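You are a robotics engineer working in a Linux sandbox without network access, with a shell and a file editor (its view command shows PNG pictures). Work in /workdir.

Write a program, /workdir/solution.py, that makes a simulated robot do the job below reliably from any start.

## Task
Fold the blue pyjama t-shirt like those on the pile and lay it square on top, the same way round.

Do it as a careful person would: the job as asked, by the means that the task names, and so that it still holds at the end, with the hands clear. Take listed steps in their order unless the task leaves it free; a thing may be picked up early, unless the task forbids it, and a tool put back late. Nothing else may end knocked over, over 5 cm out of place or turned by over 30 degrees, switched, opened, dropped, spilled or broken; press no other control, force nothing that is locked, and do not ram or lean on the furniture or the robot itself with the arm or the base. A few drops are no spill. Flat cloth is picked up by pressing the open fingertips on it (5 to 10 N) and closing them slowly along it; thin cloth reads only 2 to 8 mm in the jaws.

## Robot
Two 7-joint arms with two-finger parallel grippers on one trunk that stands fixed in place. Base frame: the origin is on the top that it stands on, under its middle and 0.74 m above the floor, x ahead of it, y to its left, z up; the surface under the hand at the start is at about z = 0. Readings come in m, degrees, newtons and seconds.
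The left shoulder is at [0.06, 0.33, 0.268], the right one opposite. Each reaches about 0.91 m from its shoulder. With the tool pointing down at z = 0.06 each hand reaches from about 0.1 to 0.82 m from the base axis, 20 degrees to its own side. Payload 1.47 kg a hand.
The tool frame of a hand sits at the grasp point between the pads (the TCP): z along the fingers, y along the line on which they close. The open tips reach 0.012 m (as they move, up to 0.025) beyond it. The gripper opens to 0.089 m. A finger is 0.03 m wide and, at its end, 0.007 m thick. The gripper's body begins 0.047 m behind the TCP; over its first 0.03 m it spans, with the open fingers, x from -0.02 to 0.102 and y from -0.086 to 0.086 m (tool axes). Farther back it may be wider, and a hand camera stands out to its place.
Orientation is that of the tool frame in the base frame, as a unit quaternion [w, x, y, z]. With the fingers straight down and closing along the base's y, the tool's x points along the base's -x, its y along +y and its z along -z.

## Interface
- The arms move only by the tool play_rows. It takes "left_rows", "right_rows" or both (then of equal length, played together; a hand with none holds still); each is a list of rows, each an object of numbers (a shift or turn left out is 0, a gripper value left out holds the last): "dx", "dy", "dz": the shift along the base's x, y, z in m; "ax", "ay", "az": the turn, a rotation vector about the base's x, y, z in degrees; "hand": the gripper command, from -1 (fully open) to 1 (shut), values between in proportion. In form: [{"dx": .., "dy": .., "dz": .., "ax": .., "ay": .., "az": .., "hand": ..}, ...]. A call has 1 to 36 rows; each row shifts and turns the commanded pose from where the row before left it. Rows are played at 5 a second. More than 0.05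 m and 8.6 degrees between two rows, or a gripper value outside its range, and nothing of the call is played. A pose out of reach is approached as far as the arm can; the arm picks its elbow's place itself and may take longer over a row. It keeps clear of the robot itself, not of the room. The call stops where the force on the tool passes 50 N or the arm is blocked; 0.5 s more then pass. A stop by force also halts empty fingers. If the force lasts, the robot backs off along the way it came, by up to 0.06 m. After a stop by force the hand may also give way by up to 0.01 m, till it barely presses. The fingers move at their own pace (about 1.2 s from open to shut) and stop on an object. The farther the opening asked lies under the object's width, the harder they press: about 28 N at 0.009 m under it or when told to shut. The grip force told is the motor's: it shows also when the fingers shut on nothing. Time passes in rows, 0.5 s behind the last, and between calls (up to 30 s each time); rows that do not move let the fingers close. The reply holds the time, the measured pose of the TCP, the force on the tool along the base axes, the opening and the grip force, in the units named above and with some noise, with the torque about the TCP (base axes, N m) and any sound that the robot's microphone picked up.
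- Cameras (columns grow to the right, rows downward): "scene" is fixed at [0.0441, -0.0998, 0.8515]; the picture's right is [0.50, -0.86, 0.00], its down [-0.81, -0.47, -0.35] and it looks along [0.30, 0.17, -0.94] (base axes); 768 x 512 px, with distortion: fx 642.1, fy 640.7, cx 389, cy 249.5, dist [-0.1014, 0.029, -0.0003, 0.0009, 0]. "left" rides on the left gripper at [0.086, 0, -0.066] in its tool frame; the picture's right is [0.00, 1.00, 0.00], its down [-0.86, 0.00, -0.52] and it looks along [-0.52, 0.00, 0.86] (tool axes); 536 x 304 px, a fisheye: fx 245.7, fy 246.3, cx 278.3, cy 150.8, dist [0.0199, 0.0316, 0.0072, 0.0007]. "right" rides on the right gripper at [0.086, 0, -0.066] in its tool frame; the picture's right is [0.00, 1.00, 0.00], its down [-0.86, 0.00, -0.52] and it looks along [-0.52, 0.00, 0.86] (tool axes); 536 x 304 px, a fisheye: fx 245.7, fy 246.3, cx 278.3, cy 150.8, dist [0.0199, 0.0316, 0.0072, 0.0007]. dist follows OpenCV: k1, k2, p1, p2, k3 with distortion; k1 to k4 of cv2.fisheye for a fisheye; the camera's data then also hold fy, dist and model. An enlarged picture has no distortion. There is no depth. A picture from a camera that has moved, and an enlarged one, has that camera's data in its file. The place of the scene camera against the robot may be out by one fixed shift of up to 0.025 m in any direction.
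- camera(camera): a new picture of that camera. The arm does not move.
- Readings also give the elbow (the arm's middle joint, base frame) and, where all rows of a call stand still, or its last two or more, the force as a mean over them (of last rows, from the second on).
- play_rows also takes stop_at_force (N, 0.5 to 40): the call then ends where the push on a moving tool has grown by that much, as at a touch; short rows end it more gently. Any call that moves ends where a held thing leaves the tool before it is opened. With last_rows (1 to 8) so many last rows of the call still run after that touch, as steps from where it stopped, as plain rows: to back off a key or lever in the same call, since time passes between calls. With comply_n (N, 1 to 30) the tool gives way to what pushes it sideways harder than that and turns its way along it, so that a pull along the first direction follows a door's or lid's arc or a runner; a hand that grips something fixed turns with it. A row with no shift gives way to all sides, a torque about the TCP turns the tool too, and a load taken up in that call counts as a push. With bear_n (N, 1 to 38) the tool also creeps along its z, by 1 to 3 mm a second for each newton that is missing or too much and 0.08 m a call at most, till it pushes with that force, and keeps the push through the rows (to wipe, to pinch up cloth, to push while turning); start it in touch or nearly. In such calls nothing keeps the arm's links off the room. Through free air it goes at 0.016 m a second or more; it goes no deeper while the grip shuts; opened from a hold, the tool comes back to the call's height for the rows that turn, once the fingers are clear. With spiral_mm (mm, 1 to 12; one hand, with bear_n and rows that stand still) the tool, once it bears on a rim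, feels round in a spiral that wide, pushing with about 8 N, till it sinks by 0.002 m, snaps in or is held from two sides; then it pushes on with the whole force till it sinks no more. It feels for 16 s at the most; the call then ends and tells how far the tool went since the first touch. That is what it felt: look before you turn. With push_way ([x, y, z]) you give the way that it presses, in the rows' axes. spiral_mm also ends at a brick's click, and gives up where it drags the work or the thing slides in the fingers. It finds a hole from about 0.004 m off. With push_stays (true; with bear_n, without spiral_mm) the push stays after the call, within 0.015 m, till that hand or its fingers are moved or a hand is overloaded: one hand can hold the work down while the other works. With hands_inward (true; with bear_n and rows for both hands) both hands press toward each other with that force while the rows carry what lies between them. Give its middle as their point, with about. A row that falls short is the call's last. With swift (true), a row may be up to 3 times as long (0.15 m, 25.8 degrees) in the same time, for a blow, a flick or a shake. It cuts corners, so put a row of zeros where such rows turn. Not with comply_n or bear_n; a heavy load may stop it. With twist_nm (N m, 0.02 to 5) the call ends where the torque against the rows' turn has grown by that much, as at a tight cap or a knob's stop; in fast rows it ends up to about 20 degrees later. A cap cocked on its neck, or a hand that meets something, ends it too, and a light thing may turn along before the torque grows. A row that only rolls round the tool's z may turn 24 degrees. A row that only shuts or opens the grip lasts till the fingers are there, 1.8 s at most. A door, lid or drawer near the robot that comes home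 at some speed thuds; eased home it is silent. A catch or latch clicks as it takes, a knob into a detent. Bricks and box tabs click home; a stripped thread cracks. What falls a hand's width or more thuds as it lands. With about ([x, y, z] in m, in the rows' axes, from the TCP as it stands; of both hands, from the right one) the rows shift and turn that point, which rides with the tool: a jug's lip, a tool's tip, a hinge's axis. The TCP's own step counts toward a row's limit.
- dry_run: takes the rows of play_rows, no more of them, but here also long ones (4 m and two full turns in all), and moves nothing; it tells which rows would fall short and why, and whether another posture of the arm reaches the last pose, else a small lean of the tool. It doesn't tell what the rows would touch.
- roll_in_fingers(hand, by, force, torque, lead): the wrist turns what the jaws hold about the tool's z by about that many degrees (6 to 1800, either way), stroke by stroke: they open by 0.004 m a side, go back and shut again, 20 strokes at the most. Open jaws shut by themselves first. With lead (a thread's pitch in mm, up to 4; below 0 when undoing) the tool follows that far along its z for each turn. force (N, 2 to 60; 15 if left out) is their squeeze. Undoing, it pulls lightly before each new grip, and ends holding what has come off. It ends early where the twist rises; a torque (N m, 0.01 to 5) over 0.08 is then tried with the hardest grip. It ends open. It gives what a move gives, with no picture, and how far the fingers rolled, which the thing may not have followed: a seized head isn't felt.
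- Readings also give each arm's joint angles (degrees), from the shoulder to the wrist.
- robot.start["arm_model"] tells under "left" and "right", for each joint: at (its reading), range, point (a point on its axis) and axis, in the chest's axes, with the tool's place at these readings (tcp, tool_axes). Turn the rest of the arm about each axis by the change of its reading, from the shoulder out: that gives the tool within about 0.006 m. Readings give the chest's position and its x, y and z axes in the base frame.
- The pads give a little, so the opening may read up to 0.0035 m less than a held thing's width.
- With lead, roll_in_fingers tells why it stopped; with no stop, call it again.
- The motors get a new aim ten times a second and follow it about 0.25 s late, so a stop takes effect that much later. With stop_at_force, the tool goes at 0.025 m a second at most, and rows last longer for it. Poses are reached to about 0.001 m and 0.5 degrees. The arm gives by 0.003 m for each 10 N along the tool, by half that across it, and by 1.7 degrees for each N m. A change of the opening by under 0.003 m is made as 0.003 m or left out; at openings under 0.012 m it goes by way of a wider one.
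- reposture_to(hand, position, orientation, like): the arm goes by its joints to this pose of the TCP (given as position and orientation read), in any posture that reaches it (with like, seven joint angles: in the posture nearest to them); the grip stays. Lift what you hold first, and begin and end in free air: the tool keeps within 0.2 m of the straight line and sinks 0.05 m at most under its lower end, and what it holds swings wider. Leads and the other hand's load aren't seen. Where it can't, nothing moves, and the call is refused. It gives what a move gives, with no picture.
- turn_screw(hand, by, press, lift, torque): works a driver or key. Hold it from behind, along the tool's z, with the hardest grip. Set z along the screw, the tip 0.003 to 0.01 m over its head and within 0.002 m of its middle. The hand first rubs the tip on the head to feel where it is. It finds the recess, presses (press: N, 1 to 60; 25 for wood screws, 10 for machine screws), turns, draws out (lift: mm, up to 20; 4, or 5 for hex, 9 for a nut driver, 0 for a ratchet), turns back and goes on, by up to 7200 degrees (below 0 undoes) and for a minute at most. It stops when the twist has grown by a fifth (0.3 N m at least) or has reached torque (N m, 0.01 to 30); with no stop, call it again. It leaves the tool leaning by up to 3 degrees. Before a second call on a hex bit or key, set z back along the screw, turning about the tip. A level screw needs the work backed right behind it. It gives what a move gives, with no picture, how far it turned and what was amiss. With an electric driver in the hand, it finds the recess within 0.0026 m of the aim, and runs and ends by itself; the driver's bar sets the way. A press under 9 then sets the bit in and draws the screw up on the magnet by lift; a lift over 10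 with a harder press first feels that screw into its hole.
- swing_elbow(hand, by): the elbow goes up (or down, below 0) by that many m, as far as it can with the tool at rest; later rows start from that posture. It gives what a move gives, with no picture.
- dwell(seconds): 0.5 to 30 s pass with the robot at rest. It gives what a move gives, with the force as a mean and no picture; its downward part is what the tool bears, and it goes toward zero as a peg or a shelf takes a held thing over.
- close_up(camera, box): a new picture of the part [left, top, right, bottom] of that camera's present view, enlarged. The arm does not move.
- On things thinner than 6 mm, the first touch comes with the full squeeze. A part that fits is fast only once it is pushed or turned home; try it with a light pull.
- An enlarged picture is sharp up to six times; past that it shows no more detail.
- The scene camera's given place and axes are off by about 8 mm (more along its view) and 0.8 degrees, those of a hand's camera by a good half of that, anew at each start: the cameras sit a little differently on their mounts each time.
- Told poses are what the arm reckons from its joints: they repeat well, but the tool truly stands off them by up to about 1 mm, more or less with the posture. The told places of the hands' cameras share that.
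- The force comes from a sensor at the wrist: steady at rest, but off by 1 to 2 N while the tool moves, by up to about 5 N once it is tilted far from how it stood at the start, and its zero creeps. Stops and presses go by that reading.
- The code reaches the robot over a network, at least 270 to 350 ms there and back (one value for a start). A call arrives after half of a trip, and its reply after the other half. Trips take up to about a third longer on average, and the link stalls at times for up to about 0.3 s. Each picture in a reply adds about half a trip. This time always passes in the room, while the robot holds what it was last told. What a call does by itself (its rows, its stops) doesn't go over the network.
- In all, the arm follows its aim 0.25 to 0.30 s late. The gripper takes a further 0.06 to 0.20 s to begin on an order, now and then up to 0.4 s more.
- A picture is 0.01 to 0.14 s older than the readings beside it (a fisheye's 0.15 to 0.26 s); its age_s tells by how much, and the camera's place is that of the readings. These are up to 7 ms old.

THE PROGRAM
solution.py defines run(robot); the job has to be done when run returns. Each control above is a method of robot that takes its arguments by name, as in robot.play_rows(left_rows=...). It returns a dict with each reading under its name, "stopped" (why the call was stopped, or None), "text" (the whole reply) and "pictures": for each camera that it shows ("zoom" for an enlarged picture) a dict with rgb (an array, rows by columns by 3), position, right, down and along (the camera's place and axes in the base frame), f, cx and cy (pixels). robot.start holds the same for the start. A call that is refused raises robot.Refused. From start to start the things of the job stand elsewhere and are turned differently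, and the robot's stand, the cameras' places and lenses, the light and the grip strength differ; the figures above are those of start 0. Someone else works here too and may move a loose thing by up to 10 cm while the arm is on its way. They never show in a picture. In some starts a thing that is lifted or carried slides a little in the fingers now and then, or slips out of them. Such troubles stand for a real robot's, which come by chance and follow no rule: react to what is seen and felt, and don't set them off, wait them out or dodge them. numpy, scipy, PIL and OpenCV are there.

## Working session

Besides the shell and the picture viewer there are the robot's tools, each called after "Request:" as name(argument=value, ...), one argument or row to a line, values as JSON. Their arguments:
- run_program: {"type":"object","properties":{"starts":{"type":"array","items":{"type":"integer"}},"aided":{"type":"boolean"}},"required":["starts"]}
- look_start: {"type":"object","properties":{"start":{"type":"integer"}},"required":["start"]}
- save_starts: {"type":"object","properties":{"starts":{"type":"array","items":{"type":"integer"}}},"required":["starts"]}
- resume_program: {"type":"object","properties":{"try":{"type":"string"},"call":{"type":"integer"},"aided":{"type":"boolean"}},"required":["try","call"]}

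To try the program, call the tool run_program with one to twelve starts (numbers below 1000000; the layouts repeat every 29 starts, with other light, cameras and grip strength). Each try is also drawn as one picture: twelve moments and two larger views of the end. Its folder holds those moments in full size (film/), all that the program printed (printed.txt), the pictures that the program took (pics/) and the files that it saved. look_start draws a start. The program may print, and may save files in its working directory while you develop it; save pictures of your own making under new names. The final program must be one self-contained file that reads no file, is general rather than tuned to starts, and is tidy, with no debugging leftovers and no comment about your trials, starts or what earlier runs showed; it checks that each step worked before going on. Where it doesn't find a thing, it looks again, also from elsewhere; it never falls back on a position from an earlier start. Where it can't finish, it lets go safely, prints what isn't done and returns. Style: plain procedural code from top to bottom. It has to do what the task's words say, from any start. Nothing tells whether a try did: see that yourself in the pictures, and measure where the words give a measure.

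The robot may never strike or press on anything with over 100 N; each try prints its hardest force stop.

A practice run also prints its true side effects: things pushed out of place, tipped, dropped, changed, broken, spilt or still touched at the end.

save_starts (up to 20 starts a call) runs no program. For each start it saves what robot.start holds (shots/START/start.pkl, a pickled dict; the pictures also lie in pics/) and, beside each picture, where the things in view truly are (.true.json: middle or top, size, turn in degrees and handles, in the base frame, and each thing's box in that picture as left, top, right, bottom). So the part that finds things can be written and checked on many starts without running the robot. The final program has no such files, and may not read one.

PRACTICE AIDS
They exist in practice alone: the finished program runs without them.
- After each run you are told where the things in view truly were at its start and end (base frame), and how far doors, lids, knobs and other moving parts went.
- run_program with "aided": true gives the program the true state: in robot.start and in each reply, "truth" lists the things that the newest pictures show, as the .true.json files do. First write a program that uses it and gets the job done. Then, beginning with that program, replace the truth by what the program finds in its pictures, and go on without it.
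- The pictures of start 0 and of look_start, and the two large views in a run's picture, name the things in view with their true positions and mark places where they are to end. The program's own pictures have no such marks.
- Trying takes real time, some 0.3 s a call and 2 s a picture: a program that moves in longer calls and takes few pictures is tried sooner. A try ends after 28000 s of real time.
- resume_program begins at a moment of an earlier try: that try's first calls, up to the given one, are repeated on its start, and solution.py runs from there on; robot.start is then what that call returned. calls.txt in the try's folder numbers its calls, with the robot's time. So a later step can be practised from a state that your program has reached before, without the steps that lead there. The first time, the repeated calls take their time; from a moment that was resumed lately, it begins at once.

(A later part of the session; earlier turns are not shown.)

```bash
cd /workdir && cat dev/p2_mot.py
```

```text
# ---------------------------------------------------------------- moving
# rig holds the robot, its latest readings and the cameras' mounting errors.
# A key is a dict of hand: (position, orientation, opening); None keeps what was.

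def position(rig, hand):
    return np.array(rig["now"][hand + "_position"], float)


def orientation(rig, hand):
    w, x, y, z = rig["now"][hand + "_orientation"]
    return Rot.from_quat([x, y, z, w])


def holds(rig, hand):
    return 0.002 < rig["now"][hand + "_gripper_width"] < 0.0135


def row(shift=(0, 0, 0), turn=(0, 0, 0), opening=None):
    values = dict(zip(("dx", "dy", "dz", "ax", "ay", "az"), map(float, (*shift, *turn))))
    return values if opening is None else dict(values, hand=float(np.clip(1 - 2 * opening / OPEN, -1, 1)))


def rows_through(rig, keys, step, turn_step):
    """Rows that take the hands through the keys together."""
    last = {hand: (position(rig, hand), orientation(rig, hand)) for hand in keys[0]}
    rows = {hand: [] for hand in keys[0]}
    for key in keys:
        legs = {}
        for hand, (point, turn, opening) in key.items():
            point = last[hand][0] if point is None else np.asarray(point, float)
            turn = last[hand][1] if turn is None else turn
            legs[hand] = (point - last[hand][0], np.degrees((turn * last[hand][1].inv()).as_rotvec()), opening)
            last[hand] = (point, turn)
        count = 1 + int(max(max(np.linalg.norm(s) / step, np.linalg.norm(t) / turn_step) for s, t, _ in legs.values()))
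        for hand, (shift, turn, opening) in legs.items():
            rows[hand] += [row(shift / count, turn / count, opening)] * count
    return rows


def play(rig, rows, **options):
    """Plays rows for one or both hands; gives what cut them short, or None."""
    for first in range(0, len(next(iter(rows.values()))), 36):
        reply = rig["robot"].play_rows(**{hand + "_rows": r[first:first + 36] for hand, r in rows.items()}, **options)
        rig["now"] = reply
        trouble = reply["stopped"] or next((f"{name}: {reply[name]}" for name in reply if "out of reach" in name), None)
        if trouble:
            return trouble
    return None


def try_move(rig, keys, step=0.048):
    return play(rig, rows_through(rig, keys, step, 8.4))


def keys_left(rig, keys, origin):
    """The keys not yet passed by hands that set out from an origin."""
    def stacked(key):
        return np.concatenate([origin[hand] if key[hand][0] is None else key[hand][0] for hand in origin])

    now = np.concatenate([position(rig, hand) for hand in origin])
    points = [np.concatenate(list(origin.values()))] + [stacked(key) for key in keys]
    detours = [math.dist(a, now) + math.dist(now, b) - math.dist(a, b) for a, b in zip(points, points[1:])]
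    return keys[int(np.argmin(detours)):]


def move(rig, keys, step=0.048):
    """Takes the hands through the keys; an arm that falls short raises its elbow and goes on."""
    for _ in range(3):
        origin = {hand: position(rig, hand) for hand in keys[0]}
        trouble = try_move(rig, keys, step)
        if not trouble:
            return
        if rig["now"]["stopped"]:
            break
        keys = keys_left(rig, keys, origin)
        rig["now"] = rig["robot"].swing_elbow(hand=trouble.split()[0], by=0.15)
    raise RuntimeError(f"a move was cut short ({trouble})")


def in_reach(rig, keys):
    rows = rows_through(rig, keys, 1.0, 180.0)
    return "fall short" not in rig["robot"].dry_run(**{hand + "_rows": r for hand, r in rows.items()})["text"]


def reposture(rig, side, point, turn):
    """Takes a hand to a pose by the joints, into the posture with the elbow on top; tells whether it could."""
    wrist, facing = point - 0.2 * turn.apply(UP), turn.apply([1, 0, 0])
    bearing = math.degrees(math.atan2(wrist[1] - side * SHOULDER[1], wrist[0] - SHOULDER[0]))
    roll = wrapped(math.degrees(math.atan2(facing[1], facing[0])) - bearing)
    x, y, z, w = map(float, turn.as_quat())
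    try:
        rig["now"] = rig["robot"].reposture_to(hand=HAND_ON[side], position=list(map(float, point)), orientation=[w, x, y, z],
                                               like=[-side * bearing, 0, 0, 115, 0, 65, side * roll])
    except rig["robot"].Refused:
        return False
    return not rig["now"]["stopped"]


def pinch(rig, opening, way):
    """Presses the open fingertips on the cloth and gathers it along a way, while the leading finger stands still."""
    trouble = play(rig, {hand: [row()] * 5 for hand in HANDS}, **PRESS)
    widths = [*np.linspace(opening, 0.014, int(round((opening - 0.014) / 0.005)) + 1), 0.004, 0.004, 0.004]
    rows = [row(way * (before - width) / 2, opening=width if width > 0.01 else 0) for before, width in zip(widths, widths[1:])]
    trouble = trouble or play(rig, {hand: rows for hand in HANDS}, **PRESS)
    return not trouble and all(holds(rig, hand) for hand in HANDS)


def release(rig, opening, way):
    """Opens slowly while moving along a way, so that the gathered cloth lies down, and lifts the hands off."""
    stages = ((0.004, 0.001, 0.38), (0.008, 0.002, 0.7), (0.012, 0.006, 1), (0.02, 0.025, 1), (0.02, 0.07, 1))
    move(rig, [{hand: (position(rig, hand) + ahead * way + rise * UP, None, share * opening) for hand in HANDS}
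               for ahead, rise, share in stages])


def let_go(rig):
    """Lowers what is still held till the hands touch down, opens them and lifts them clear."""
    holding = [hand for hand in HANDS if holds(rig, hand)]
    if holding:
        drop = max(0.0, min(position(rig, hand)[2] for hand in holding) - 0.045)
        keys = [{hand: (position(rig, hand) - drop * UP, None, None) for hand in holding}]
        play(rig, rows_through(rig, keys, 0.01, 8.4), stop_at_force=6)
    play(rig, {hand: [row(opening=CROSS_PINCH)] for hand in HANDS})
    for hand in HANDS:
        rise = np.clip(0.22 - position(rig, hand)[2], 0, 0.12)
        try_move(rig, [{hand: (position(rig, hand) + rise * UP, None, None)}], 0.025)


# ---------------------------------------------------------------- looking

def look(rig, hands=HANDS):
    pics = [labelled(rig["robot"].camera(camera=hand)["pictures"][hand], hand) for hand in hands]
    return [remounted(pic, rig["mounts"][pic["hand"]]) for pic in pics]


def over(frame, z, heading):
    """A hand's pose with its camera above a frame, the fingers out of the way and the elbow kept forward."""
    turn = about((0, 1, 0), 15) * tool(heading, 22)
    return np.array([max(frame[0], 0.33), frame[1], z + 0.35]) - turn.apply(CAMERA), turn, OPEN


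def survey(rig):
    """Looks from several sides, finds how the cameras sit, and measures the shirt and the pile."""
    for extra in (0.0, 0.04, -0.04):
        rig["mounts"] = {hand: np.zeros(6) for hand in HANDS}
        pics = look(rig)
        for side in (1, -1):
            point = np.array([0.48, 0.17 * side, 0.28 + extra])
            if not reposture(rig, side, point, tool(0)):
                move(rig, [{HAND_ON[side]: (point, tool(heading), None)} for heading in (-90 * side, 0)])
        pics += look(rig)
        middle = (find(pics, "shirt", CLOTH_Z) or (0, 0))[1]
        move(rig, [{HAND_ON[s]: ((0.38, middle + s * (0.28 + extra), 0.32), tool(-90 * s, 36), OPEN) for s in (1, -1)}])
        pics += look(rig)
        near = find(pics, "pile", 0.05)
        for side in (1, -1):
            if near is None:
                move(rig, [{HAND_ON[side]: over((0.35, 0.48 * side), 0.05, -90 * side)}])
                pics += look(rig, [HAND_ON[side]])
                near = find(pics, "pile", 0.05)
        if near is None:
            continue
        side = 1 if near[1] > 0 else -1
        move(rig, [{HAND_ON[side]: over(near, 0.05, -90 * side),
                    HAND_ON[-side]: ((0.45, -0.15 * side, 0.3), tool(30 * side, 15), OPEN)}])
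        pics += look(rig)
        mounts = calibrate(pics)
        if mounts is None:
            continue
        pics = [remounted(pic, mounts[pic["hand"]]) for pic in pics]
        shirt, pile = measure_shirt(pics), measure_pile(pics)
        if shirt and pile:
            rig["mounts"] = mounts
            return shirt, pile
    raise RuntimeError("the flat shirt and the pile were not both found")


def still_there(rig, shirt):
    """Whether the shirt lies where it is thought to. A doubt that a look from above has cleared isn't raised again."""
    doubted = shirt.pop("doubted", None)
    if not has_moved(look(rig), shirt):
        return True
    if doubted and math.dist(doubted[:2], shirt["frame"][:2]) < 0.005:
        return True
    shirt["doubted"] = shirt["frame"]
    return False


def overlook(rig, shirt):
    """Looks at the shirt from above its hem and follows it to where it now lies."""
    frame = shirt["frame"]
    move(rig, [{HAND_ON[s]: (place(frame, shirt["hem"] - 0.07, 0.15 * s, 0.26), tool(frame[2]), OPEN) for s in (1, -1)}])
    pics = look(rig)
    shirt["frame"] = locate(pics, shirt)
    return pics


# ---------------------------------------------------------------- folding

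def drape(rig, heading, side, lift):
    """Lifts the pinched fold line till the side hangs free, and sets it down outward so that the side lies under."""
    ahead, aside = axes(heading)
    held = {hand: position(rig, hand) * (1, 1, 0) for hand in HANDS}

    def key(inward, z, tilt):
        turn = about(ahead, -side * tilt)
        return {hand: (held[hand] - side * inward * aside + z * UP + turn.apply(TIP * UP), turn * tool(heading), None)
                for hand in HANDS}

    # If the cloth slips out of one hand, the other still brings its end back.
    try_move(rig, [key(0.42 * lift, 0.72 * lift, 12), key(0.95 * lift, lift, 25)], 0.02)
    if try_move(rig, [key(0.004, 0.016, 0), key(0, 0.01, 0)], 0.015):
        move(rig, [key(0, 0.01, 0)], 0.015)
    release(rig, SIDE_PINCH, side * aside)


def fold_side(rig, shirt, pile, side):
    """Folds one side of the shirt, with its sleeve, under, along a line that leaves the pile's width."""
    line = side * pile["width"] / 2
    ends = {HAND_ON[side]: shirt["hem"] - 0.02, HAND_ON[-side]: np.interp(line, *shirt["top_edge"]) + 0.025}
    lift = (shirt["span"] - pile["width"] - SIDE_PINCH) / 2 + 0.008
    folded = shirt["mask"] & (side * (line - grid(reach_of(shirt["mask"]))[1]) > 0.003)

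    def hover(z):
        return {hand: (place(shirt["frame"], end, line, z), tool(shirt["frame"][2]), SIDE_PINCH) for hand, end in ends.items()}

    for _ in range(TRIES):
        heading = shirt["frame"][2]
        move(rig, [hover(0.13)])
        reposture(rig, -side, *hover(0.13)[HAND_ON[-side]][:2])
        move(rig, [hover(0.08)])
        if not still_there(rig, shirt):
            move(rig, [hover(0.13)])
            overlook(rig, shirt)
            continue
        move(rig, [hover(0.033)])
        if not pinch(rig, SIDE_PINCH, -side * axes(heading)[1]):
            release(rig, SIDE_PINCH, side * axes(heading)[1])
            overlook(rig, shirt)
            continue
        drape(rig, heading, side, lift)
        result = dict(shirt, mask=folded, z=LAYER / 3)
        if misfit(overlook(rig, result), result) < MISFIT_LIMIT:
            shirt.update(result)
            return
        shirt["frame"] = result["frame"]
    raise RuntimeError(f"the shirt's {HAND_ON[side]} side is not folded under")


# ---------------------------------------------------------------- stacking
# A hold tells how the strip is carried: the side that the pile is on, how far each hand is from the strip's
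# middle line, and the length from the held fold to the collar.

def carrying_key(hold, point, heading, leans=(0, 0), toe_in=0.0, opening=None):
    """Both hands with the middle of the held fold at a point. The near and the far one lean toward the collar's end."""
    ahead, aside = axes(heading)
    key = {}
    for side, lean, slant in zip((hold["side"], -hold["side"]), leans, (0, SLANT)):
        turn = about(ahead, -side * toe_in) * about(aside, lean)
        key[HAND_ON[side]] = (point + side * hold["apart"] * aside + turn.apply(TIP * UP),
                              turn * tool(heading + 90 * hold["side"], slant), opening)
    return key


def pick_up(rig, shirt, hold):
    """Pinches the strip across its middle and lifts it till it hangs folded in half."""
    fold = shirt["collar"] + hold["length"] + 0.003
    for _ in range(TRIES):
        frame = shirt["frame"]
        ready = carrying_key(dict(hold, apart=0.145), place(frame, fold + 0.1, 0, 0.17), frame[2], opening=CROSS_PINCH)
        move(rig, [ready])
        for side in (1, -1):
            reposture(rig, side, *ready[HAND_ON[side]][:2])
        move(rig, [carrying_key(hold, place(frame, fold, 0, 0.08), frame[2])])
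        if still_there(rig, shirt):
            move(rig, [carrying_key(hold, place(frame, fold, 0, 0.012), frame[2])])
            if pinch(rig, CROSS_PINCH, axes(frame[2])[0]):
                move(rig, [carrying_key(hold, place(frame, fold + 0.085, 0, 0.12), frame[2], (10, 0), 0.6 * TOE_IN),
                           carrying_key(hold, place(frame, fold + 0.105, 0.03 * hold["side"], hold["high"]), frame[2], (35, 0), TOE_IN)], 0.025)
                return
            release(rig, CROSS_PINCH, -axes(frame[2])[0])
        move(rig, [ready])
        overlook(rig, shirt)
    raise RuntimeError("the strip could not be picked up")


def laying_keys(hold, pile, far_leans):
    """From hanging over the pile's collar end to lying on the pile, and on to where the hands come off."""
    frame, hang = pile["frame"], hold["length"] - CROSS_PINCH / 2
    first, last = np.array([50, far_leans[0]]), np.array([min(20, far_leans[1] + 18), far_leans[1]])
    stages = ((0, hang + 0.03, first), (-0.012, hang + 0.005, first), (0.09, hang - 0.1, (2 * first + last) / 3),
              (hang - 0.012, 0.031, last), (hang, 0.023, last), (hang + 0.022, 0.045, last))
    return [carrying_key(hold, place(frame, along - hold["length"] / 2, 0, pile["top"] + rise), frame[2], leans, TOE_IN)
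            for along, rise, leans in stages]


def plan_laying(rig, hold, pile, via=None):
    """The way onto the pile, by way of a frame if one is given, that both arms can follow, if possible with room to spare."""
    def way(outward, far_leans):
        keys = laying_keys(hold, dict(pile, frame=moved(pile["frame"], 0, outward * hold["side"])), far_leans)
        if via:
            keys.insert(0, carrying_key(hold, place(via, 0, 0, hold["high"]), via[2], (50, far_leans[0] / 2), TOE_IN))
        return keys

    for spare in (0.015, 0.0):
        for far_leans in FAR_LEANS:
            if all(in_reach(rig, way(outward, far_leans)) for outward in (spare, 0.0)):
                return way(0.0, far_leans)[:-1]
    raise RuntimeError("the pile is out of reach")


def lay_on_pile(rig, shirt, pile, hold):
    """Carries the hanging shirt over the pile, looks whether that has moved, and lays the shirt on it."""
    side, goal = hold["side"], place(pile["frame"], -hold["length"] / 2)
    here = sum(position(rig, hand) for hand in HANDS) / 2
    via = (max(0.34, goal[0]), (here[1] + goal[1]) / 2, shirt["frame"][2] + wrapped(pile["frame"][2] - shirt["frame"][2]) / 2)
    keys = plan_laying(rig, hold, pile, via)
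    move(rig, keys[:2], 0.025)
    for _ in range(TRIES):
        pics = look(rig)
        if misfit(pics, pile) < MISFIT_LIMIT:
            break
        pile["frame"] = locate(pics, pile)
        keys = plan_laying(rig, hold, pile)
        move(rig, keys[:1], 0.025)
    if not all(holds(rig, hand) for hand in HANDS):
        raise RuntimeError("the shirt has slipped from a hand")
    move(rig, keys[-4:], 0.015)
    release(rig, CROSS_PINCH - 0.005, axes(pile["frame"][2])[0])
    near, far = HAND_ON[side], HAND_ON[-side]
    move(rig, [{near: (position(rig, near) + 0.05 * UP, None, OPEN), far: (position(rig, far) + (-0.03, -0.1 * side, 0.03), None, OPEN)},
               {near: over(moved(pile["frame"], 0.08, 0.09 * side), pile["top"], 90 * side),
                far: ((0.42, -0.05 * side, 0.26), tool(90 * side, SLANT), OPEN)}])


def inspect(rig, pile, side):
    """Measures the folded shirt against the pile, from above both of its sides."""
    hand = HAND_ON[side]
    pics = look(rig, [hand])
    move(rig, [{hand: over(moved(pile["frame"], 0.1, -0.09 * side), pile["top"], 90 * side)}])
    pics += look(rig, [hand])
    mask = main_blob(silhouette(pics, pile["frame"], pile["top"] + LAYER / 2))
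    if area(mask) < pile["length"] * pile["width"] / 2:
        raise RuntimeError("the shirt is not seen on the pile")
    along, left, right = borders(mask)
    beyond = np.array([[along[-1], -along[0]], [left.max(), -right.min()]]) - np.array([[pile["length"]], [pile["width"]]]) / 2
    edges, size = np.abs(beyond).max(), np.abs(beyond.sum(1)).max()
    juts = max(left.max() - np.median(left), np.median(right) - right.min())
    report = f"edges within {edges:.3f} m and size within {size:.3f} m of the pile's, {juts:.3f} m sticking out"
    if max(edges, size) > EDGE_LIMIT or juts > JUT_LIMIT:
        raise RuntimeError("the shirt is on the pile, but not neatly: " + report)
    print("Folded and on the pile:", report)


def run(robot):
    rig = dict(robot=robot, now=robot.start)
    try:
        shirt, pile = survey(rig)
        for side in (1, -1):
            fold_side(rig, shirt, pile, side)
        length = max(pile["length"] - 0.003, (shirt["hem"] - shirt["collar"]) / 2)
        hold = dict(side=1 if pile["frame"][1] > 0 else -1, apart=pile["width"] / 2 - 0.03, length=length, high=pile["top"] + length)
        pick_up(rig, shirt, hold)
        lay_on_pile(rig, shirt, pile, hold)
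        inspect(rig, pile, hold["side"])
    except (RuntimeError, robot.Refused) as trouble:
        print("Not done:", trouble)
        let_go(rig)
```

Request:
run_program(
  starts=[203,204,205,206,207,208,209,210,211,212,213,214],
)

```text
start 203: the program ran to its end; ended at 115 s after 61 calls; force stops 0; side effects: none; picture: runs/018_start203/film.png
truly, at the start (base frame, m): blue pyjama t-shirt middle [0.284, -0.05, 0.002], its own corners (two of the hem, then the upper outer ends) [[0.526, -0.2, 0.002], [0.503, 0.132, 0.002], [0.152, 0.193, 0.003], [0.187, -0.31, 0.003]], the middle of its top edge [0.081, -0.065, 0.002], 100% lying open; folded yellow t-shirt middle [0.368, 0.332, 0.052], turned 65.0 degrees; folded green t-shirt middle [0.369, 0.337, 0.031], turned 66.0 degrees; folded grey t-shirt middle [0.362, 0.332, 0.01], turned 64.0 degrees
truly, at the end (base frame, m): blue pyjama t-shirt middle [0.377, 0.33, 0.077], its own corners (two of the hem, then the upper outer ends) [[0.263, 0.329, 0.069], [0.309, 0.383, 0.078], [0.327, 0.326, 0.067], [0.343, 0.377, 0.088]], the middle of its top edge [0.273, 0.371, 0.064], 29% lying open; folded yellow t-shirt middle [0.368, 0.332, 0.052], turned 65.0 degrees; folded green t-shirt middle [0.369, 0.337, 0.031], turned 66.0 degrees; folded grey t-shirt middle [0.362, 0.332, 0.01], turned 64.0 degrees
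Folded and on the pile: edges within 0.009 m and size within 0.013 m of the pile's, 0.008 m sticking out

start 204: the program ran to its end; ended at 119 s after 61 calls; force stops 0; side effects: none; picture: runs/018_start204/film.png
truly, at the start (base frame, m): blue pyjama t-shirt middle [0.284, -0.05, 0.002], its own corners (two of the hem, then the upper outer ends) [[0.526, -0.2, 0.002], [0.503, 0.132, 0.002], [0.152, 0.193, 0.003], [0.187, -0.31, 0.003]], the middle of its top edge [0.081, -0.065, 0.002], 100% lying open; folded yellow t-shirt middle [0.34, 0.421, 0.052], turned 88.0 degrees; folded green t-shirt middle [0.337, 0.429, 0.031], turned 89.0 degrees; folded grey t-shirt middle [0.331, 0.425, 0.01], turned 86.0 degrees
truly, at the end (base frame, m): blue pyjama t-shirt middle [0.352, 0.423, 0.077], its own corners (two of the hem, then the upper outer ends) [[0.26, 0.397, 0.072], [0.268, 0.435, 0.074], [0.309, 0.419, 0.068], [0.295, 0.46, 0.084]], the middle of its top edge [0.239, 0.432, 0.064], 29% lying open; folded yellow t-shirt middle [0.34, 0.421, 0.052], turned 88.0 degrees; folded green t-shirt middle [0.337, 0.429, 0.031], turned 89.0 degrees; folded grey t-shirt middle [0.331, 0.425, 0.01], turned 86.0 degrees
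Folded and on the pile: edges within 0.008 m and size within 0.011 m of the pile's, 0.012 m sticking out

start 205: the program ran to its end; ended at 117 s after 61 calls; force stops 0; side effects: none; picture: runs/018_start205/film.png
truly, at the start (base frame, m): blue pyjama t-shirt middle [0.284, -0.05, 0.002], its own corners (two of the hem, then the upper outer ends) [[0.526, -0.2, 0.002], [0.503, 0.132, 0.002], [0.152, 0.193, 0.003], [0.187, -0.31, 0.003]], the middle of its top edge [0.081, -0.065, 0.002], 100% lying open; folded yellow t-shirt middle [0.366, 0.33, 0.052], turned 74.0 degrees; folded green t-shirt middle [0.365, 0.342, 0.031], turned 75.0 degrees; folded grey t-shirt middle [0.358, 0.336, 0.01], turned 73.0 degrees
truly, at the end (base frame, m): blue pyjama t-shirt middle [0.375, 0.331, 0.079], its own corners (two of the hem, then the upper outer ends) [[0.263, 0.309, 0.066], [0.323, 0.38, 0.078], [0.327, 0.316, 0.076], [0.333, 0.37, 0.092]], the middle of its top edge [0.266, 0.359, 0.064], 29% lying open; folded yellow t-shirt middle [0.366, 0.33, 0.052], turned 74.0 degrees; folded green t-shirt middle [0.365, 0.342, 0.031], turned 75.0 degrees; folded grey t-shirt middle [0.358, 0.336, 0.01], turned 73.0 degrees
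Folded and on the pile: edges within 0.009 m and size within 0.015 m of the pile's, 0.012 m sticking out

start 206: the program ran to its end; ended at 118 s after 61 calls; force stops 0; side effects: none; picture: runs/018_start206/film.png
truly, at the start (base frame, m): blue pyjama t-shirt middle [0.284, -0.05, 0.002], its own corners (two of the hem, then the upper outer ends) [[0.526, -0.2, 0.002], [0.503, 0.132, 0.002], [0.152, 0.193, 0.003], [0.187, -0.31, 0.003]], the middle of its top edge [0.081, -0.065, 0.002], 100% lying open; folded yellow t-shirt middle [0.335, 0.382, 0.052], turned 80.0 degrees; folded green t-shirt middle [0.333, 0.396, 0.031], turned 81.0 degrees
truly, at the end (base frame, m): blue pyjama t-shirt middle [0.345, 0.381, 0.078], its own corners (two of the hem, then the upper outer ends) [[0.264, 0.394, 0.076], [0.273, 0.401, 0.071], [0.306, 0.384, 0.08], [0.295, 0.425, 0.087]], the middle of its top edge [0.233, 0.4, 0.064], 29% lying open; folded yellow t-shirt middle [0.335, 0.382, 0.052], turned 80.0 degrees; folded green t-shirt middle [0.333, 0.396, 0.031], turned 81.0 degrees; folded grey t-shirt middle [0.327, 0.39, 0.01], turned 78.0 degrees
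Folded and on the pile: edges within 0.008 m and size within 0.011 m of the pile's, 0.012 m sticking out

start 207: the program ran to its end; ended at 114 s after 61 calls; force stops 0; side effects: none; picture: runs/018_start207/film.png
truly, at the start (base frame, m): blue pyjama t-shirt middle [0.284, -0.05, 0.002], its own corners (two of the hem, then the upper outer ends) [[0.526, -0.2, 0.002], [0.503, 0.132, 0.002], [0.152, 0.193, 0.003], [0.187, -0.31, 0.003]], the middle of its top edge [0.081, -0.065, 0.002], 100% lying open; folded yellow t-shirt middle [0.329, 0.38, 0.052], turned 105.0 degrees; folded green t-shirt middle [0.322, 0.383, 0.031], turned 106.0 degrees; folded grey t-shirt middle [0.318, 0.374, 0.01], turned 104.0 degrees
truly, at the end (base frame, m): blue pyjama t-shirt middle [0.335, 0.381, 0.076], its own corners (two of the hem, then the upper outer ends) [[0.264, 0.347, 0.087], [0.252, 0.38, 0.079], [0.284, 0.374, 0.07], [0.278, 0.378, 0.083]], the middle of its top edge [0.231, 0.349, 0.064], 29% lying open; folded yellow t-shirt middle [0.329, 0.38, 0.052], turned 105.0 degrees; folded green t-shirt middle [0.322, 0.383, 0.031], turned 106.0 degrees; folded grey t-shirt middle [0.318, 0.374, 0.01], turned 104.0 degrees
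Folded and on the pile: edges within 0.012 m and size within 0.013 m of the pile's, 0.012 m sticking out

start 208: the program ran to its end; ended at 120 s after 61 calls; force stops 0; side effects: none; picture: runs/018_start208/film.png
truly, at the start (base frame, m): blue pyjama t-shirt middle [0.284, -0.05, 0.002], its own corners (two of the hem, then the upper outer ends) [[0.526, -0.2, 0.002], [0.503, 0.132, 0.002], [0.152, 0.193, 0.003], [0.187, -0.31, 0.003]], the middle of its top edge [0.081, -0.065, 0.002], 100% lying open; folded yellow t-shirt middle [0.304, 0.38, 0.052], turned 100.0 degrees; folded green t-shirt middle [0.298, 0.381, 0.031], turned 101.0 degrees; folded grey t-shirt middle [0.293, 0.374, 0.01], turned 98.0 degrees
truly, at the end (base frame, m): blue pyjama t-shirt middle [0.315, 0.382, 0.077], its own corners (two of the hem, then the upper outer ends) [[0.233, 0.34, 0.077], [0.24, 0.384, 0.082], [0.263, 0.378, 0.068], [0.255, 0.396, 0.09]], the middle of its top edge [0.207, 0.36, 0.064], 28% lying open; folded yellow t-shirt middle [0.304, 0.38, 0.052], turned 100.0 degrees; folded green t-shirt middle [0.298, 0.381, 0.031], turned 101.0 degrees; folded grey t-shirt middle [0.293, 0.374, 0.01], turned 98.0 degrees
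Folded and on the pile: edges within 0.008 m and size within 0.011 m of the pile's, 0.010 m sticking out

start 209: the program ran to its end; ended at 121 s after 64 calls; force stops 0; side effects: none; picture: runs/018_start209/film.png
truly, at the start (base frame, m): blue pyjama t-shirt middle [0.284, -0.05, 0.002], its own corners (two of the hem, then the upper outer ends) [[0.526, -0.2, 0.002], [0.503, 0.132, 0.002], [0.152, 0.193, 0.003], [0.187, -0.31, 0.003]], the middle of its top edge [0.081, -0.065, 0.002], 100% lying open; folded yellow t-shirt middle [0.394, 0.432, 0.052], turned 106.0 degrees; folded green t-shirt middle [0.388, 0.436, 0.031], turned 107.0 degrees; folded grey t-shirt middle [0.384, 0.427, 0.01], turned 105.0 degrees
truly, at the end (base frame, m): blue pyjama t-shirt middle [0.405, 0.436, 0.075], its own corners (two of the hem, then the upper outer ends) [[0.328, 0.378, 0.073], [0.301, 0.447, 0.07], [0.368, 0.401, 0.073], [0.351, 0.46, 0.086]], the middle of its top edge [0.298, 0.399, 0.064], 29% lying open; folded yellow t-shirt middle [0.394, 0.432, 0.052], turned 106.0 degrees; folded green t-shirt middle [0.388, 0.436, 0.031], turned 107.0 degrees; folded grey t-shirt middle [0.384, 0.427, 0.01], turned 105.0 degrees
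Folded and on the pile: edges within 0.009 m and size within 0.013 m of the pile's, 0.010 m sticking out

start 210: the program ran to its end; ended at 117 s after 61 calls; force stops 0; side effects: none; picture: runs/018_start210/film.png
truly, at the start (base frame, m): blue pyjama t-shirt middle [0.284, -0.05, 0.002], its own corners (two of the hem, then the upper outer ends) [[0.526, -0.2, 0.002], [0.503, 0.132, 0.002], [0.152, 0.193, 0.003], [0.187, -0.31, 0.003]], the middle of its top edge [0.081, -0.065, 0.002], 100% lying open; folded yellow t-shirt middle [0.363, 0.379, 0.052], turned 64.0 degrees; folded green t-shirt middle [0.365, 0.383, 0.031], turned 65.0 degrees
truly, at the end (base frame, m): blue pyjama t-shirt middle [0.373, 0.375, 0.077], its own corners (two of the hem, then the upper outer ends) [[0.273, 0.394, 0.072], [0.302, 0.42, 0.076], [0.332, 0.39, 0.075], [0.349, 0.424, 0.086]], the middle of its top edge [0.271, 0.421, 0.064], 28% lying open; folded yellow t-shirt middle [0.364, 0.379, 0.052], turned 64.0 degrees; folded green t-shirt middle [0.365, 0.383, 0.031], turned 65.0 degrees; folded grey t-shirt middle [0.358, 0.379, 0.01], turned 62.0 degrees
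Folded and on the pile: edges within 0.005 m and size within 0.003 m of the pile's, 0.006 m sticking out

start 211: the program ran to its end; ended at 121 s after 64 calls; force stops 0; side effects: none; picture: runs/018_start211/film.png
truly, at the start (base frame, m): blue pyjama t-shirt middle [0.284, -0.05, 0.002], its own corners (two of the hem, then the upper outer ends) [[0.526, -0.2, 0.002], [0.503, 0.132, 0.002], [0.152, 0.193, 0.003], [0.187, -0.31, 0.003]], the middle of its top edge [0.081, -0.065, 0.002], 100% lying open; folded yellow t-shirt middle [0.324, 0.404, 0.052], turned 120.0 degrees; folded green t-shirt middle [0.319, 0.412, 0.031], turned 122.0 degrees; folded grey t-shirt middle [0.317, 0.404, 0.01], turned 119.0 degrees
truly, at the end (base frame, m): blue pyjama t-shirt middle [0.333, 0.411, 0.077], its own corners (two of the hem, then the upper outer ends) [[0.278, 0.312, 0.071], [0.232, 0.391, 0.069], [0.305, 0.391, 0.072], [0.278, 0.42, 0.086]], the middle of its top edge [0.236, 0.351, 0.064], 28% lying open; folded yellow t-shirt middle [0.324, 0.404, 0.052], turned 120.0 degrees; folded green t-shirt middle [0.319, 0.412, 0.031], turned 122.0 degrees; folded grey t-shirt middle [0.317, 0.404, 0.01], turned 119.0 degrees
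Folded and on the pile: edges within 0.006 m and size within 0.009 m of the pile's, 0.010 m sticking out

start 212: the program ran to its end; ended at 120 s after 61 calls; force stops 0; side effects: none; picture: runs/018_start212/film.png
truly, at the start (base frame, m): blue pyjama t-shirt middle [0.284, -0.05, 0.002], its own corners (two of the hem, then the upper outer ends) [[0.526, -0.2, 0.002], [0.503, 0.132, 0.002], [0.152, 0.193, 0.003], [0.187, -0.31, 0.003]], the middle of its top edge [0.081, -0.065, 0.002], 100% lying open; folded yellow t-shirt middle [0.289, 0.38, 0.052], turned 66.0 degrees; folded green t-shirt middle [0.29, 0.385, 0.031], turned 67.0 degrees; folded grey t-shirt middle [0.283, 0.38, 0.01], turned 65.0 degrees
truly, at the end (base frame, m): blue pyjama t-shirt middle [0.3, 0.378, 0.078], its own corners (two of the hem, then the upper outer ends) [[0.205, 0.386, 0.075], [0.251, 0.431, 0.075], [0.262, 0.395, 0.069], [0.275, 0.426, 0.092]], the middle of its top edge [0.19, 0.419, 0.064], 29% lying open; folded yellow t-shirt middle [0.289, 0.379, 0.052], turned 66.0 degrees; folded green t-shirt middle [0.291, 0.385, 0.031], turned 67.0 degrees; folded grey t-shirt middle [0.283, 0.38, 0.01], turned 65.0 degrees
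Folded and on the pile: edges within 0.006 m and size within 0.005 m of the pile's, 0.006 m sticking out

start 213: the program ran to its end; ended at 121 s after 61 calls; force stops 0; side effects: none; picture: runs/018_start213/film.png
truly, at the start (base frame, m): blue pyjama t-shirt middle [0.284, -0.05, 0.002], its own corners (two of the hem, then the upper outer ends) [[0.526, -0.2, 0.002], [0.503, 0.132, 0.002], [0.152, 0.193, 0.003], [0.187, -0.31, 0.003]], the middle of its top edge [0.081, -0.065, 0.002], 100% lying open; folded yellow t-shirt middle [0.342, 0.418, 0.052], turned 66.0 degrees; folded green t-shirt middle [0.343, 0.424, 0.031], turned 67.0 degrees; folded grey t-shirt middle [0.336, 0.419, 0.01], turned 65.0 degrees
truly, at the end (base frame, m): blue pyjama t-shirt middle [0.352, 0.413, 0.078], its own corners (two of the hem, then the upper outer ends) [[0.241, 0.418, 0.066], [0.286, 0.461, 0.075], [0.302, 0.434, 0.077], [0.32, 0.459, 0.092]], the middle of its top edge [0.242, 0.451, 0.064], 28% lying open; folded yellow t-shirt middle [0.342, 0.418, 0.052], turned 66.0 degrees; folded green t-shirt middle [0.343, 0.424, 0.031], turned 67.0 degrees; folded grey t-shirt middle [0.336, 0.419, 0.01], turned 65.0 degrees
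Folded and on the pile: edges within 0.008 m and size within 0.003 m of the pile's, 0.010 m sticking out

start 214: the program ran to its end; ended at 112 s after 61 calls; force stops 0; side effects: none; picture: runs/018_start214/film.png
truly, at the start (base frame, m): blue pyjama t-shirt middle [0.284, -0.05, 0.002], its own corners (two of the hem, then the upper outer ends) [[0.526, -0.2, 0.002], [0.503, 0.132, 0.002], [0.152, 0.193, 0.003], [0.187, -0.31, 0.003]], the middle of its top edge [0.081, -0.065, 0.002], 100% lying open; folded yellow t-shirt middle [0.342, 0.347, 0.052], turned 68.0 degrees; folded green t-shirt middle [0.343, 0.354, 0.031], turned 69.0 degrees; folded grey t-shirt middle [0.336, 0.349, 0.01], turned 66.0 degrees
truly, at the end (base frame, m): blue pyjama t-shirt middle [0.354, 0.344, 0.08], its own corners (two of the hem, then the upper outer ends) [[0.251, 0.341, 0.075], [0.31, 0.396, 0.087], [0.315, 0.337, 0.071], [0.321, 0.385, 0.089]], the middle of its top edge [0.252, 0.382, 0.064], 28% lying open; folded yellow t-shirt middle [0.342, 0.347, 0.052], turned 68.0 degrees; folded green t-shirt middle [0.343, 0.354, 0.031], turned 69.0 degrees; folded grey t-shirt middle [0.336, 0.349, 0.01], turned 66.0 degrees
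Folded and on the pile: edges within 0.009 m and size within 0.011 m of the pile's, 0.010 m sticking out
```

```bash
cd /workdir && cp solution.py dev/solution_018.py && cat dev/rv2.py && python3 dev/rv2.py 18 203 204 205 206 207 208
```

```text
exec(open('dev/rv.py').read().split("if __name__")[0])
ims=[]; res=0.001
for s in map(int,sys.argv[2:]):
    d='runs/%03d_start%d'%(int(sys.argv[1]),s); ps=calibrated(d); fr=lay[s%29]
    L=[p for p in ps if p['hand']=='left' and p['position'][2]>0.395 and p['n']>58][:2]
    a,b=(rect(p,fr,0.068,.145,-.145,.125,res)[:290,:250] for p in L)
    im=np.hstack([a[:,:125],b[:,125:]])
    cv2.rectangle(im,(int((.125-.0945)/res),int((.145-.1145)/res)),(int((.125+.0945)/res),int((.145+.1145)/res)),(255,0,0),1); cv2.putText(im,str(s),(4,16),0,0.6,(255,0,0),2)
    side=[p for p in ps if p['hand']=='right'][-1]['rgb'][0:190,150:400]
    ims.append(np.vstack([im,side]))
while len(ims)%6: ims.append(np.zeros_like(ims[0]))
cv2.imwrite('dev/o.png',np.vstack([np.hstack(ims[i:i+6]) for i in range(0,len(ims),6)])[...,::-1])
```

View /workdir/runs/018_start205/film.png

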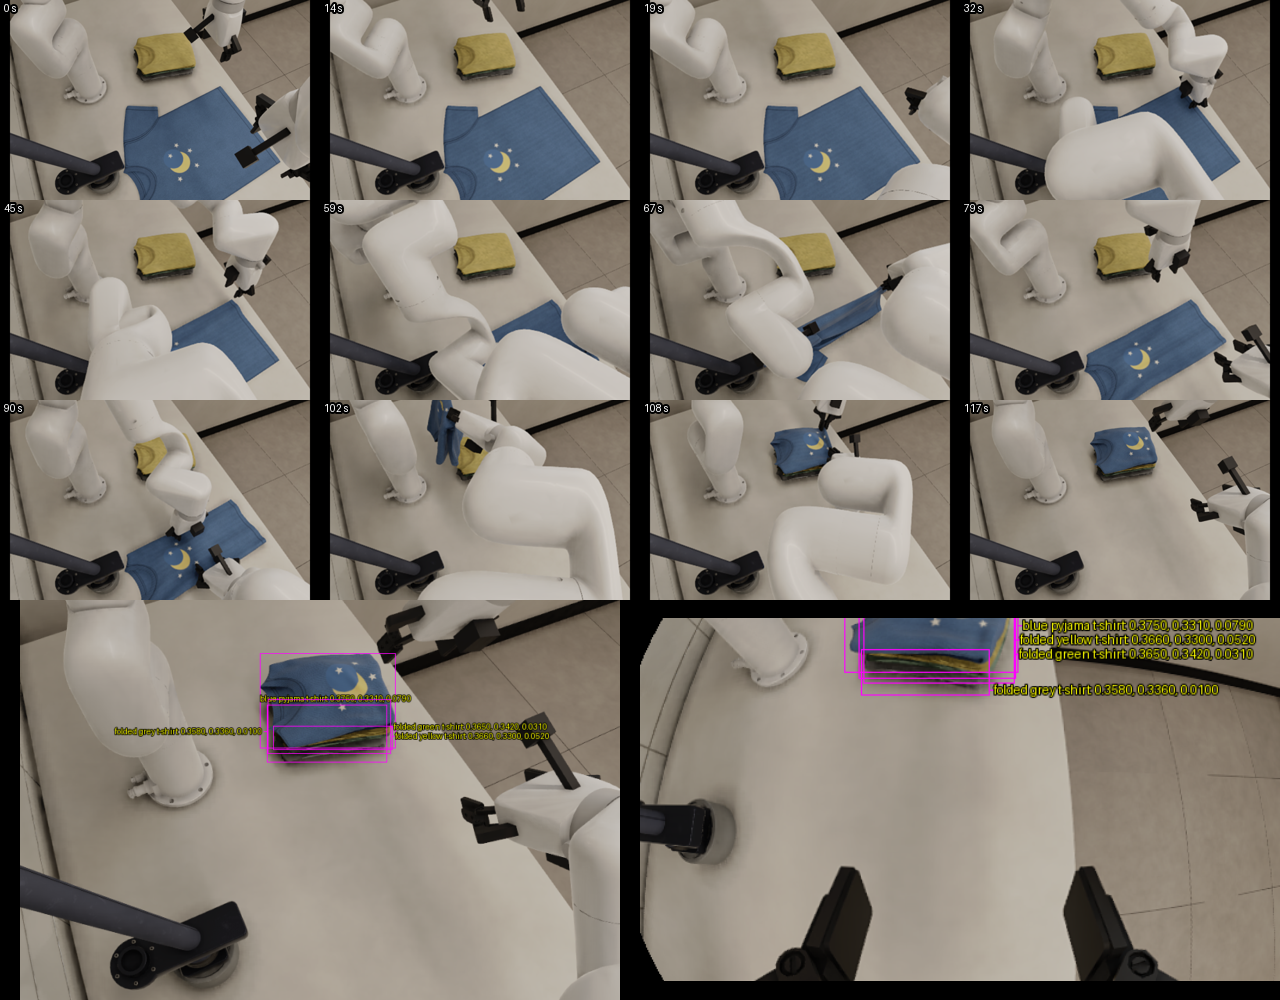

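```bash
cd /workdir && python3 dev/rv2.py 18 203 204 205 206 207 208 209 210 211 212 213 214; ls runs/018_start205 runs/018_start205/film runs/018_start205/pics | head -80
```

```text
runs/018_start205:
calls.txt
film
film.png
pics
printed.txt
solution.py

runs/018_start205/film:
00_0s.png
01_14s.png
02_19s.png
03_32s.png
04_45s.png
05_59s.png
06_67s.png
07_79s.png
08_90s.png
09_102s.png
10_108s.png
11_117s.png

runs/018_start205/pics:
000_left.json
000_left.png
000_right.json
000_right.png
000_scene.json
000_scene.png
001_left.json
001_left.png
002_right.json
002_right.png
006_left.json
006_left.png
007_right.json
007_right.png
010_left.json
010_left.png
011_right.json
011_right.png
013_left.json
013_left.png
014_right.json
014_right.png
020_left.json
020_left.png
021_right.json
021_right.png
032_left.json
032_left.png
033_right.json
033_right.png
038_left.json
038_left.png
039_right.json
039_right.png
050_left.json
050_left.png
051_right.json
051_right.png
058_left.json
058_left.png
059_right.json
059_right.png
070_left.json
070_left.png
071_right.json
071_right.png
076_left.json
076_left.png
079_left.json
079_left.png
```

View /workdir/dev/o.png

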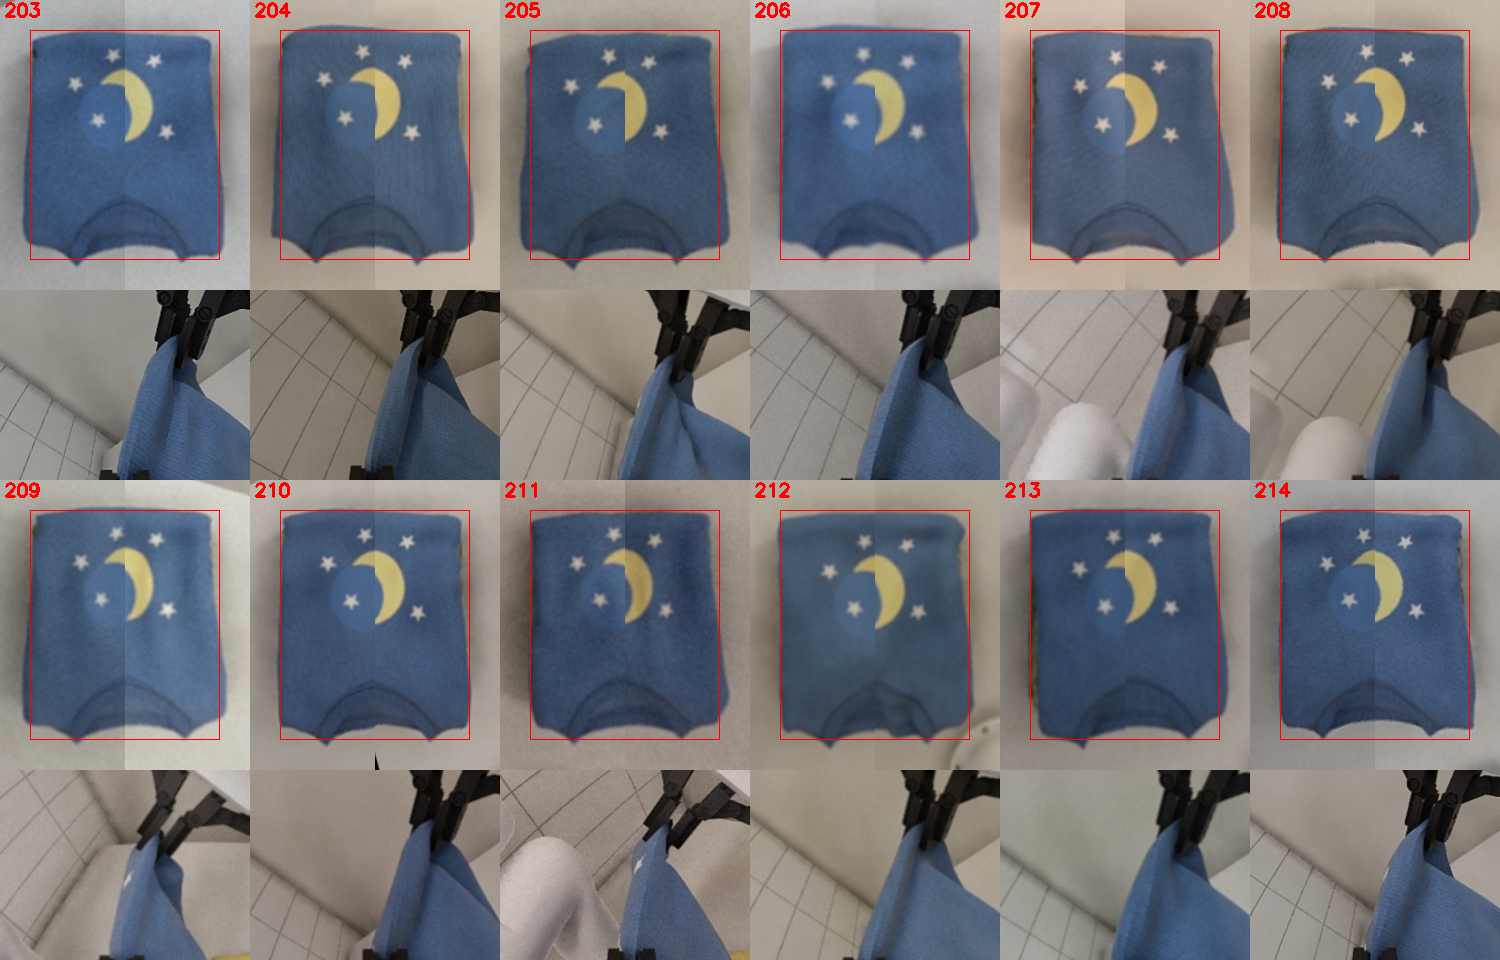

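```bash
cd /workdir && cat > dev/rv3.py <<'E'
import sys,glob,cv2,numpy as np
ims=[]
for s in map(int,sys.argv[2:]):
    f=sorted(glob.glob('runs/%03d_start%d/film/*.png'%(int(sys.argv[1]),s)))[-1]
    im=cv2.imread(f); a=im.astype(float)+1
    m=((a[...,0]-a[...,2])/(a[...,0]+a[...,2])>0.17)&(a[...,0]>50)
    n,l,st,c=cv2.connectedComponentsWithStats(m.astype(np.uint8)); k=1+np.argmax(st[1:,4]); cx,cy=c[k]
    r=int(im.shape[1]*0.15)
    crop=cv2.getRectSubPix(im,(2*r,2*r),(float(cx),float(cy)+8))
    crop=cv2.resize(crop,(380,380),interpolation=cv2.INTER_CUBIC)
    crop=np.clip(crop*1.25,0,255).astype(np.uint8)
    cv2.putText(crop,str(s),(4,20),0,0.7,(0,0,255),2); ims.append(crop)
while len(ims)%4: ims.append(np.zeros_like(ims[0]))
cv2.imwrite('dev/o.png',np.vstack([np.hstack(ims[i:i+4]) for i in range(0,len(ims),4)]))
E
python3 dev/rv3.py 18 203 204 205 206 207 208 209 210 211 212 213 214
```

```text
(no output)
```

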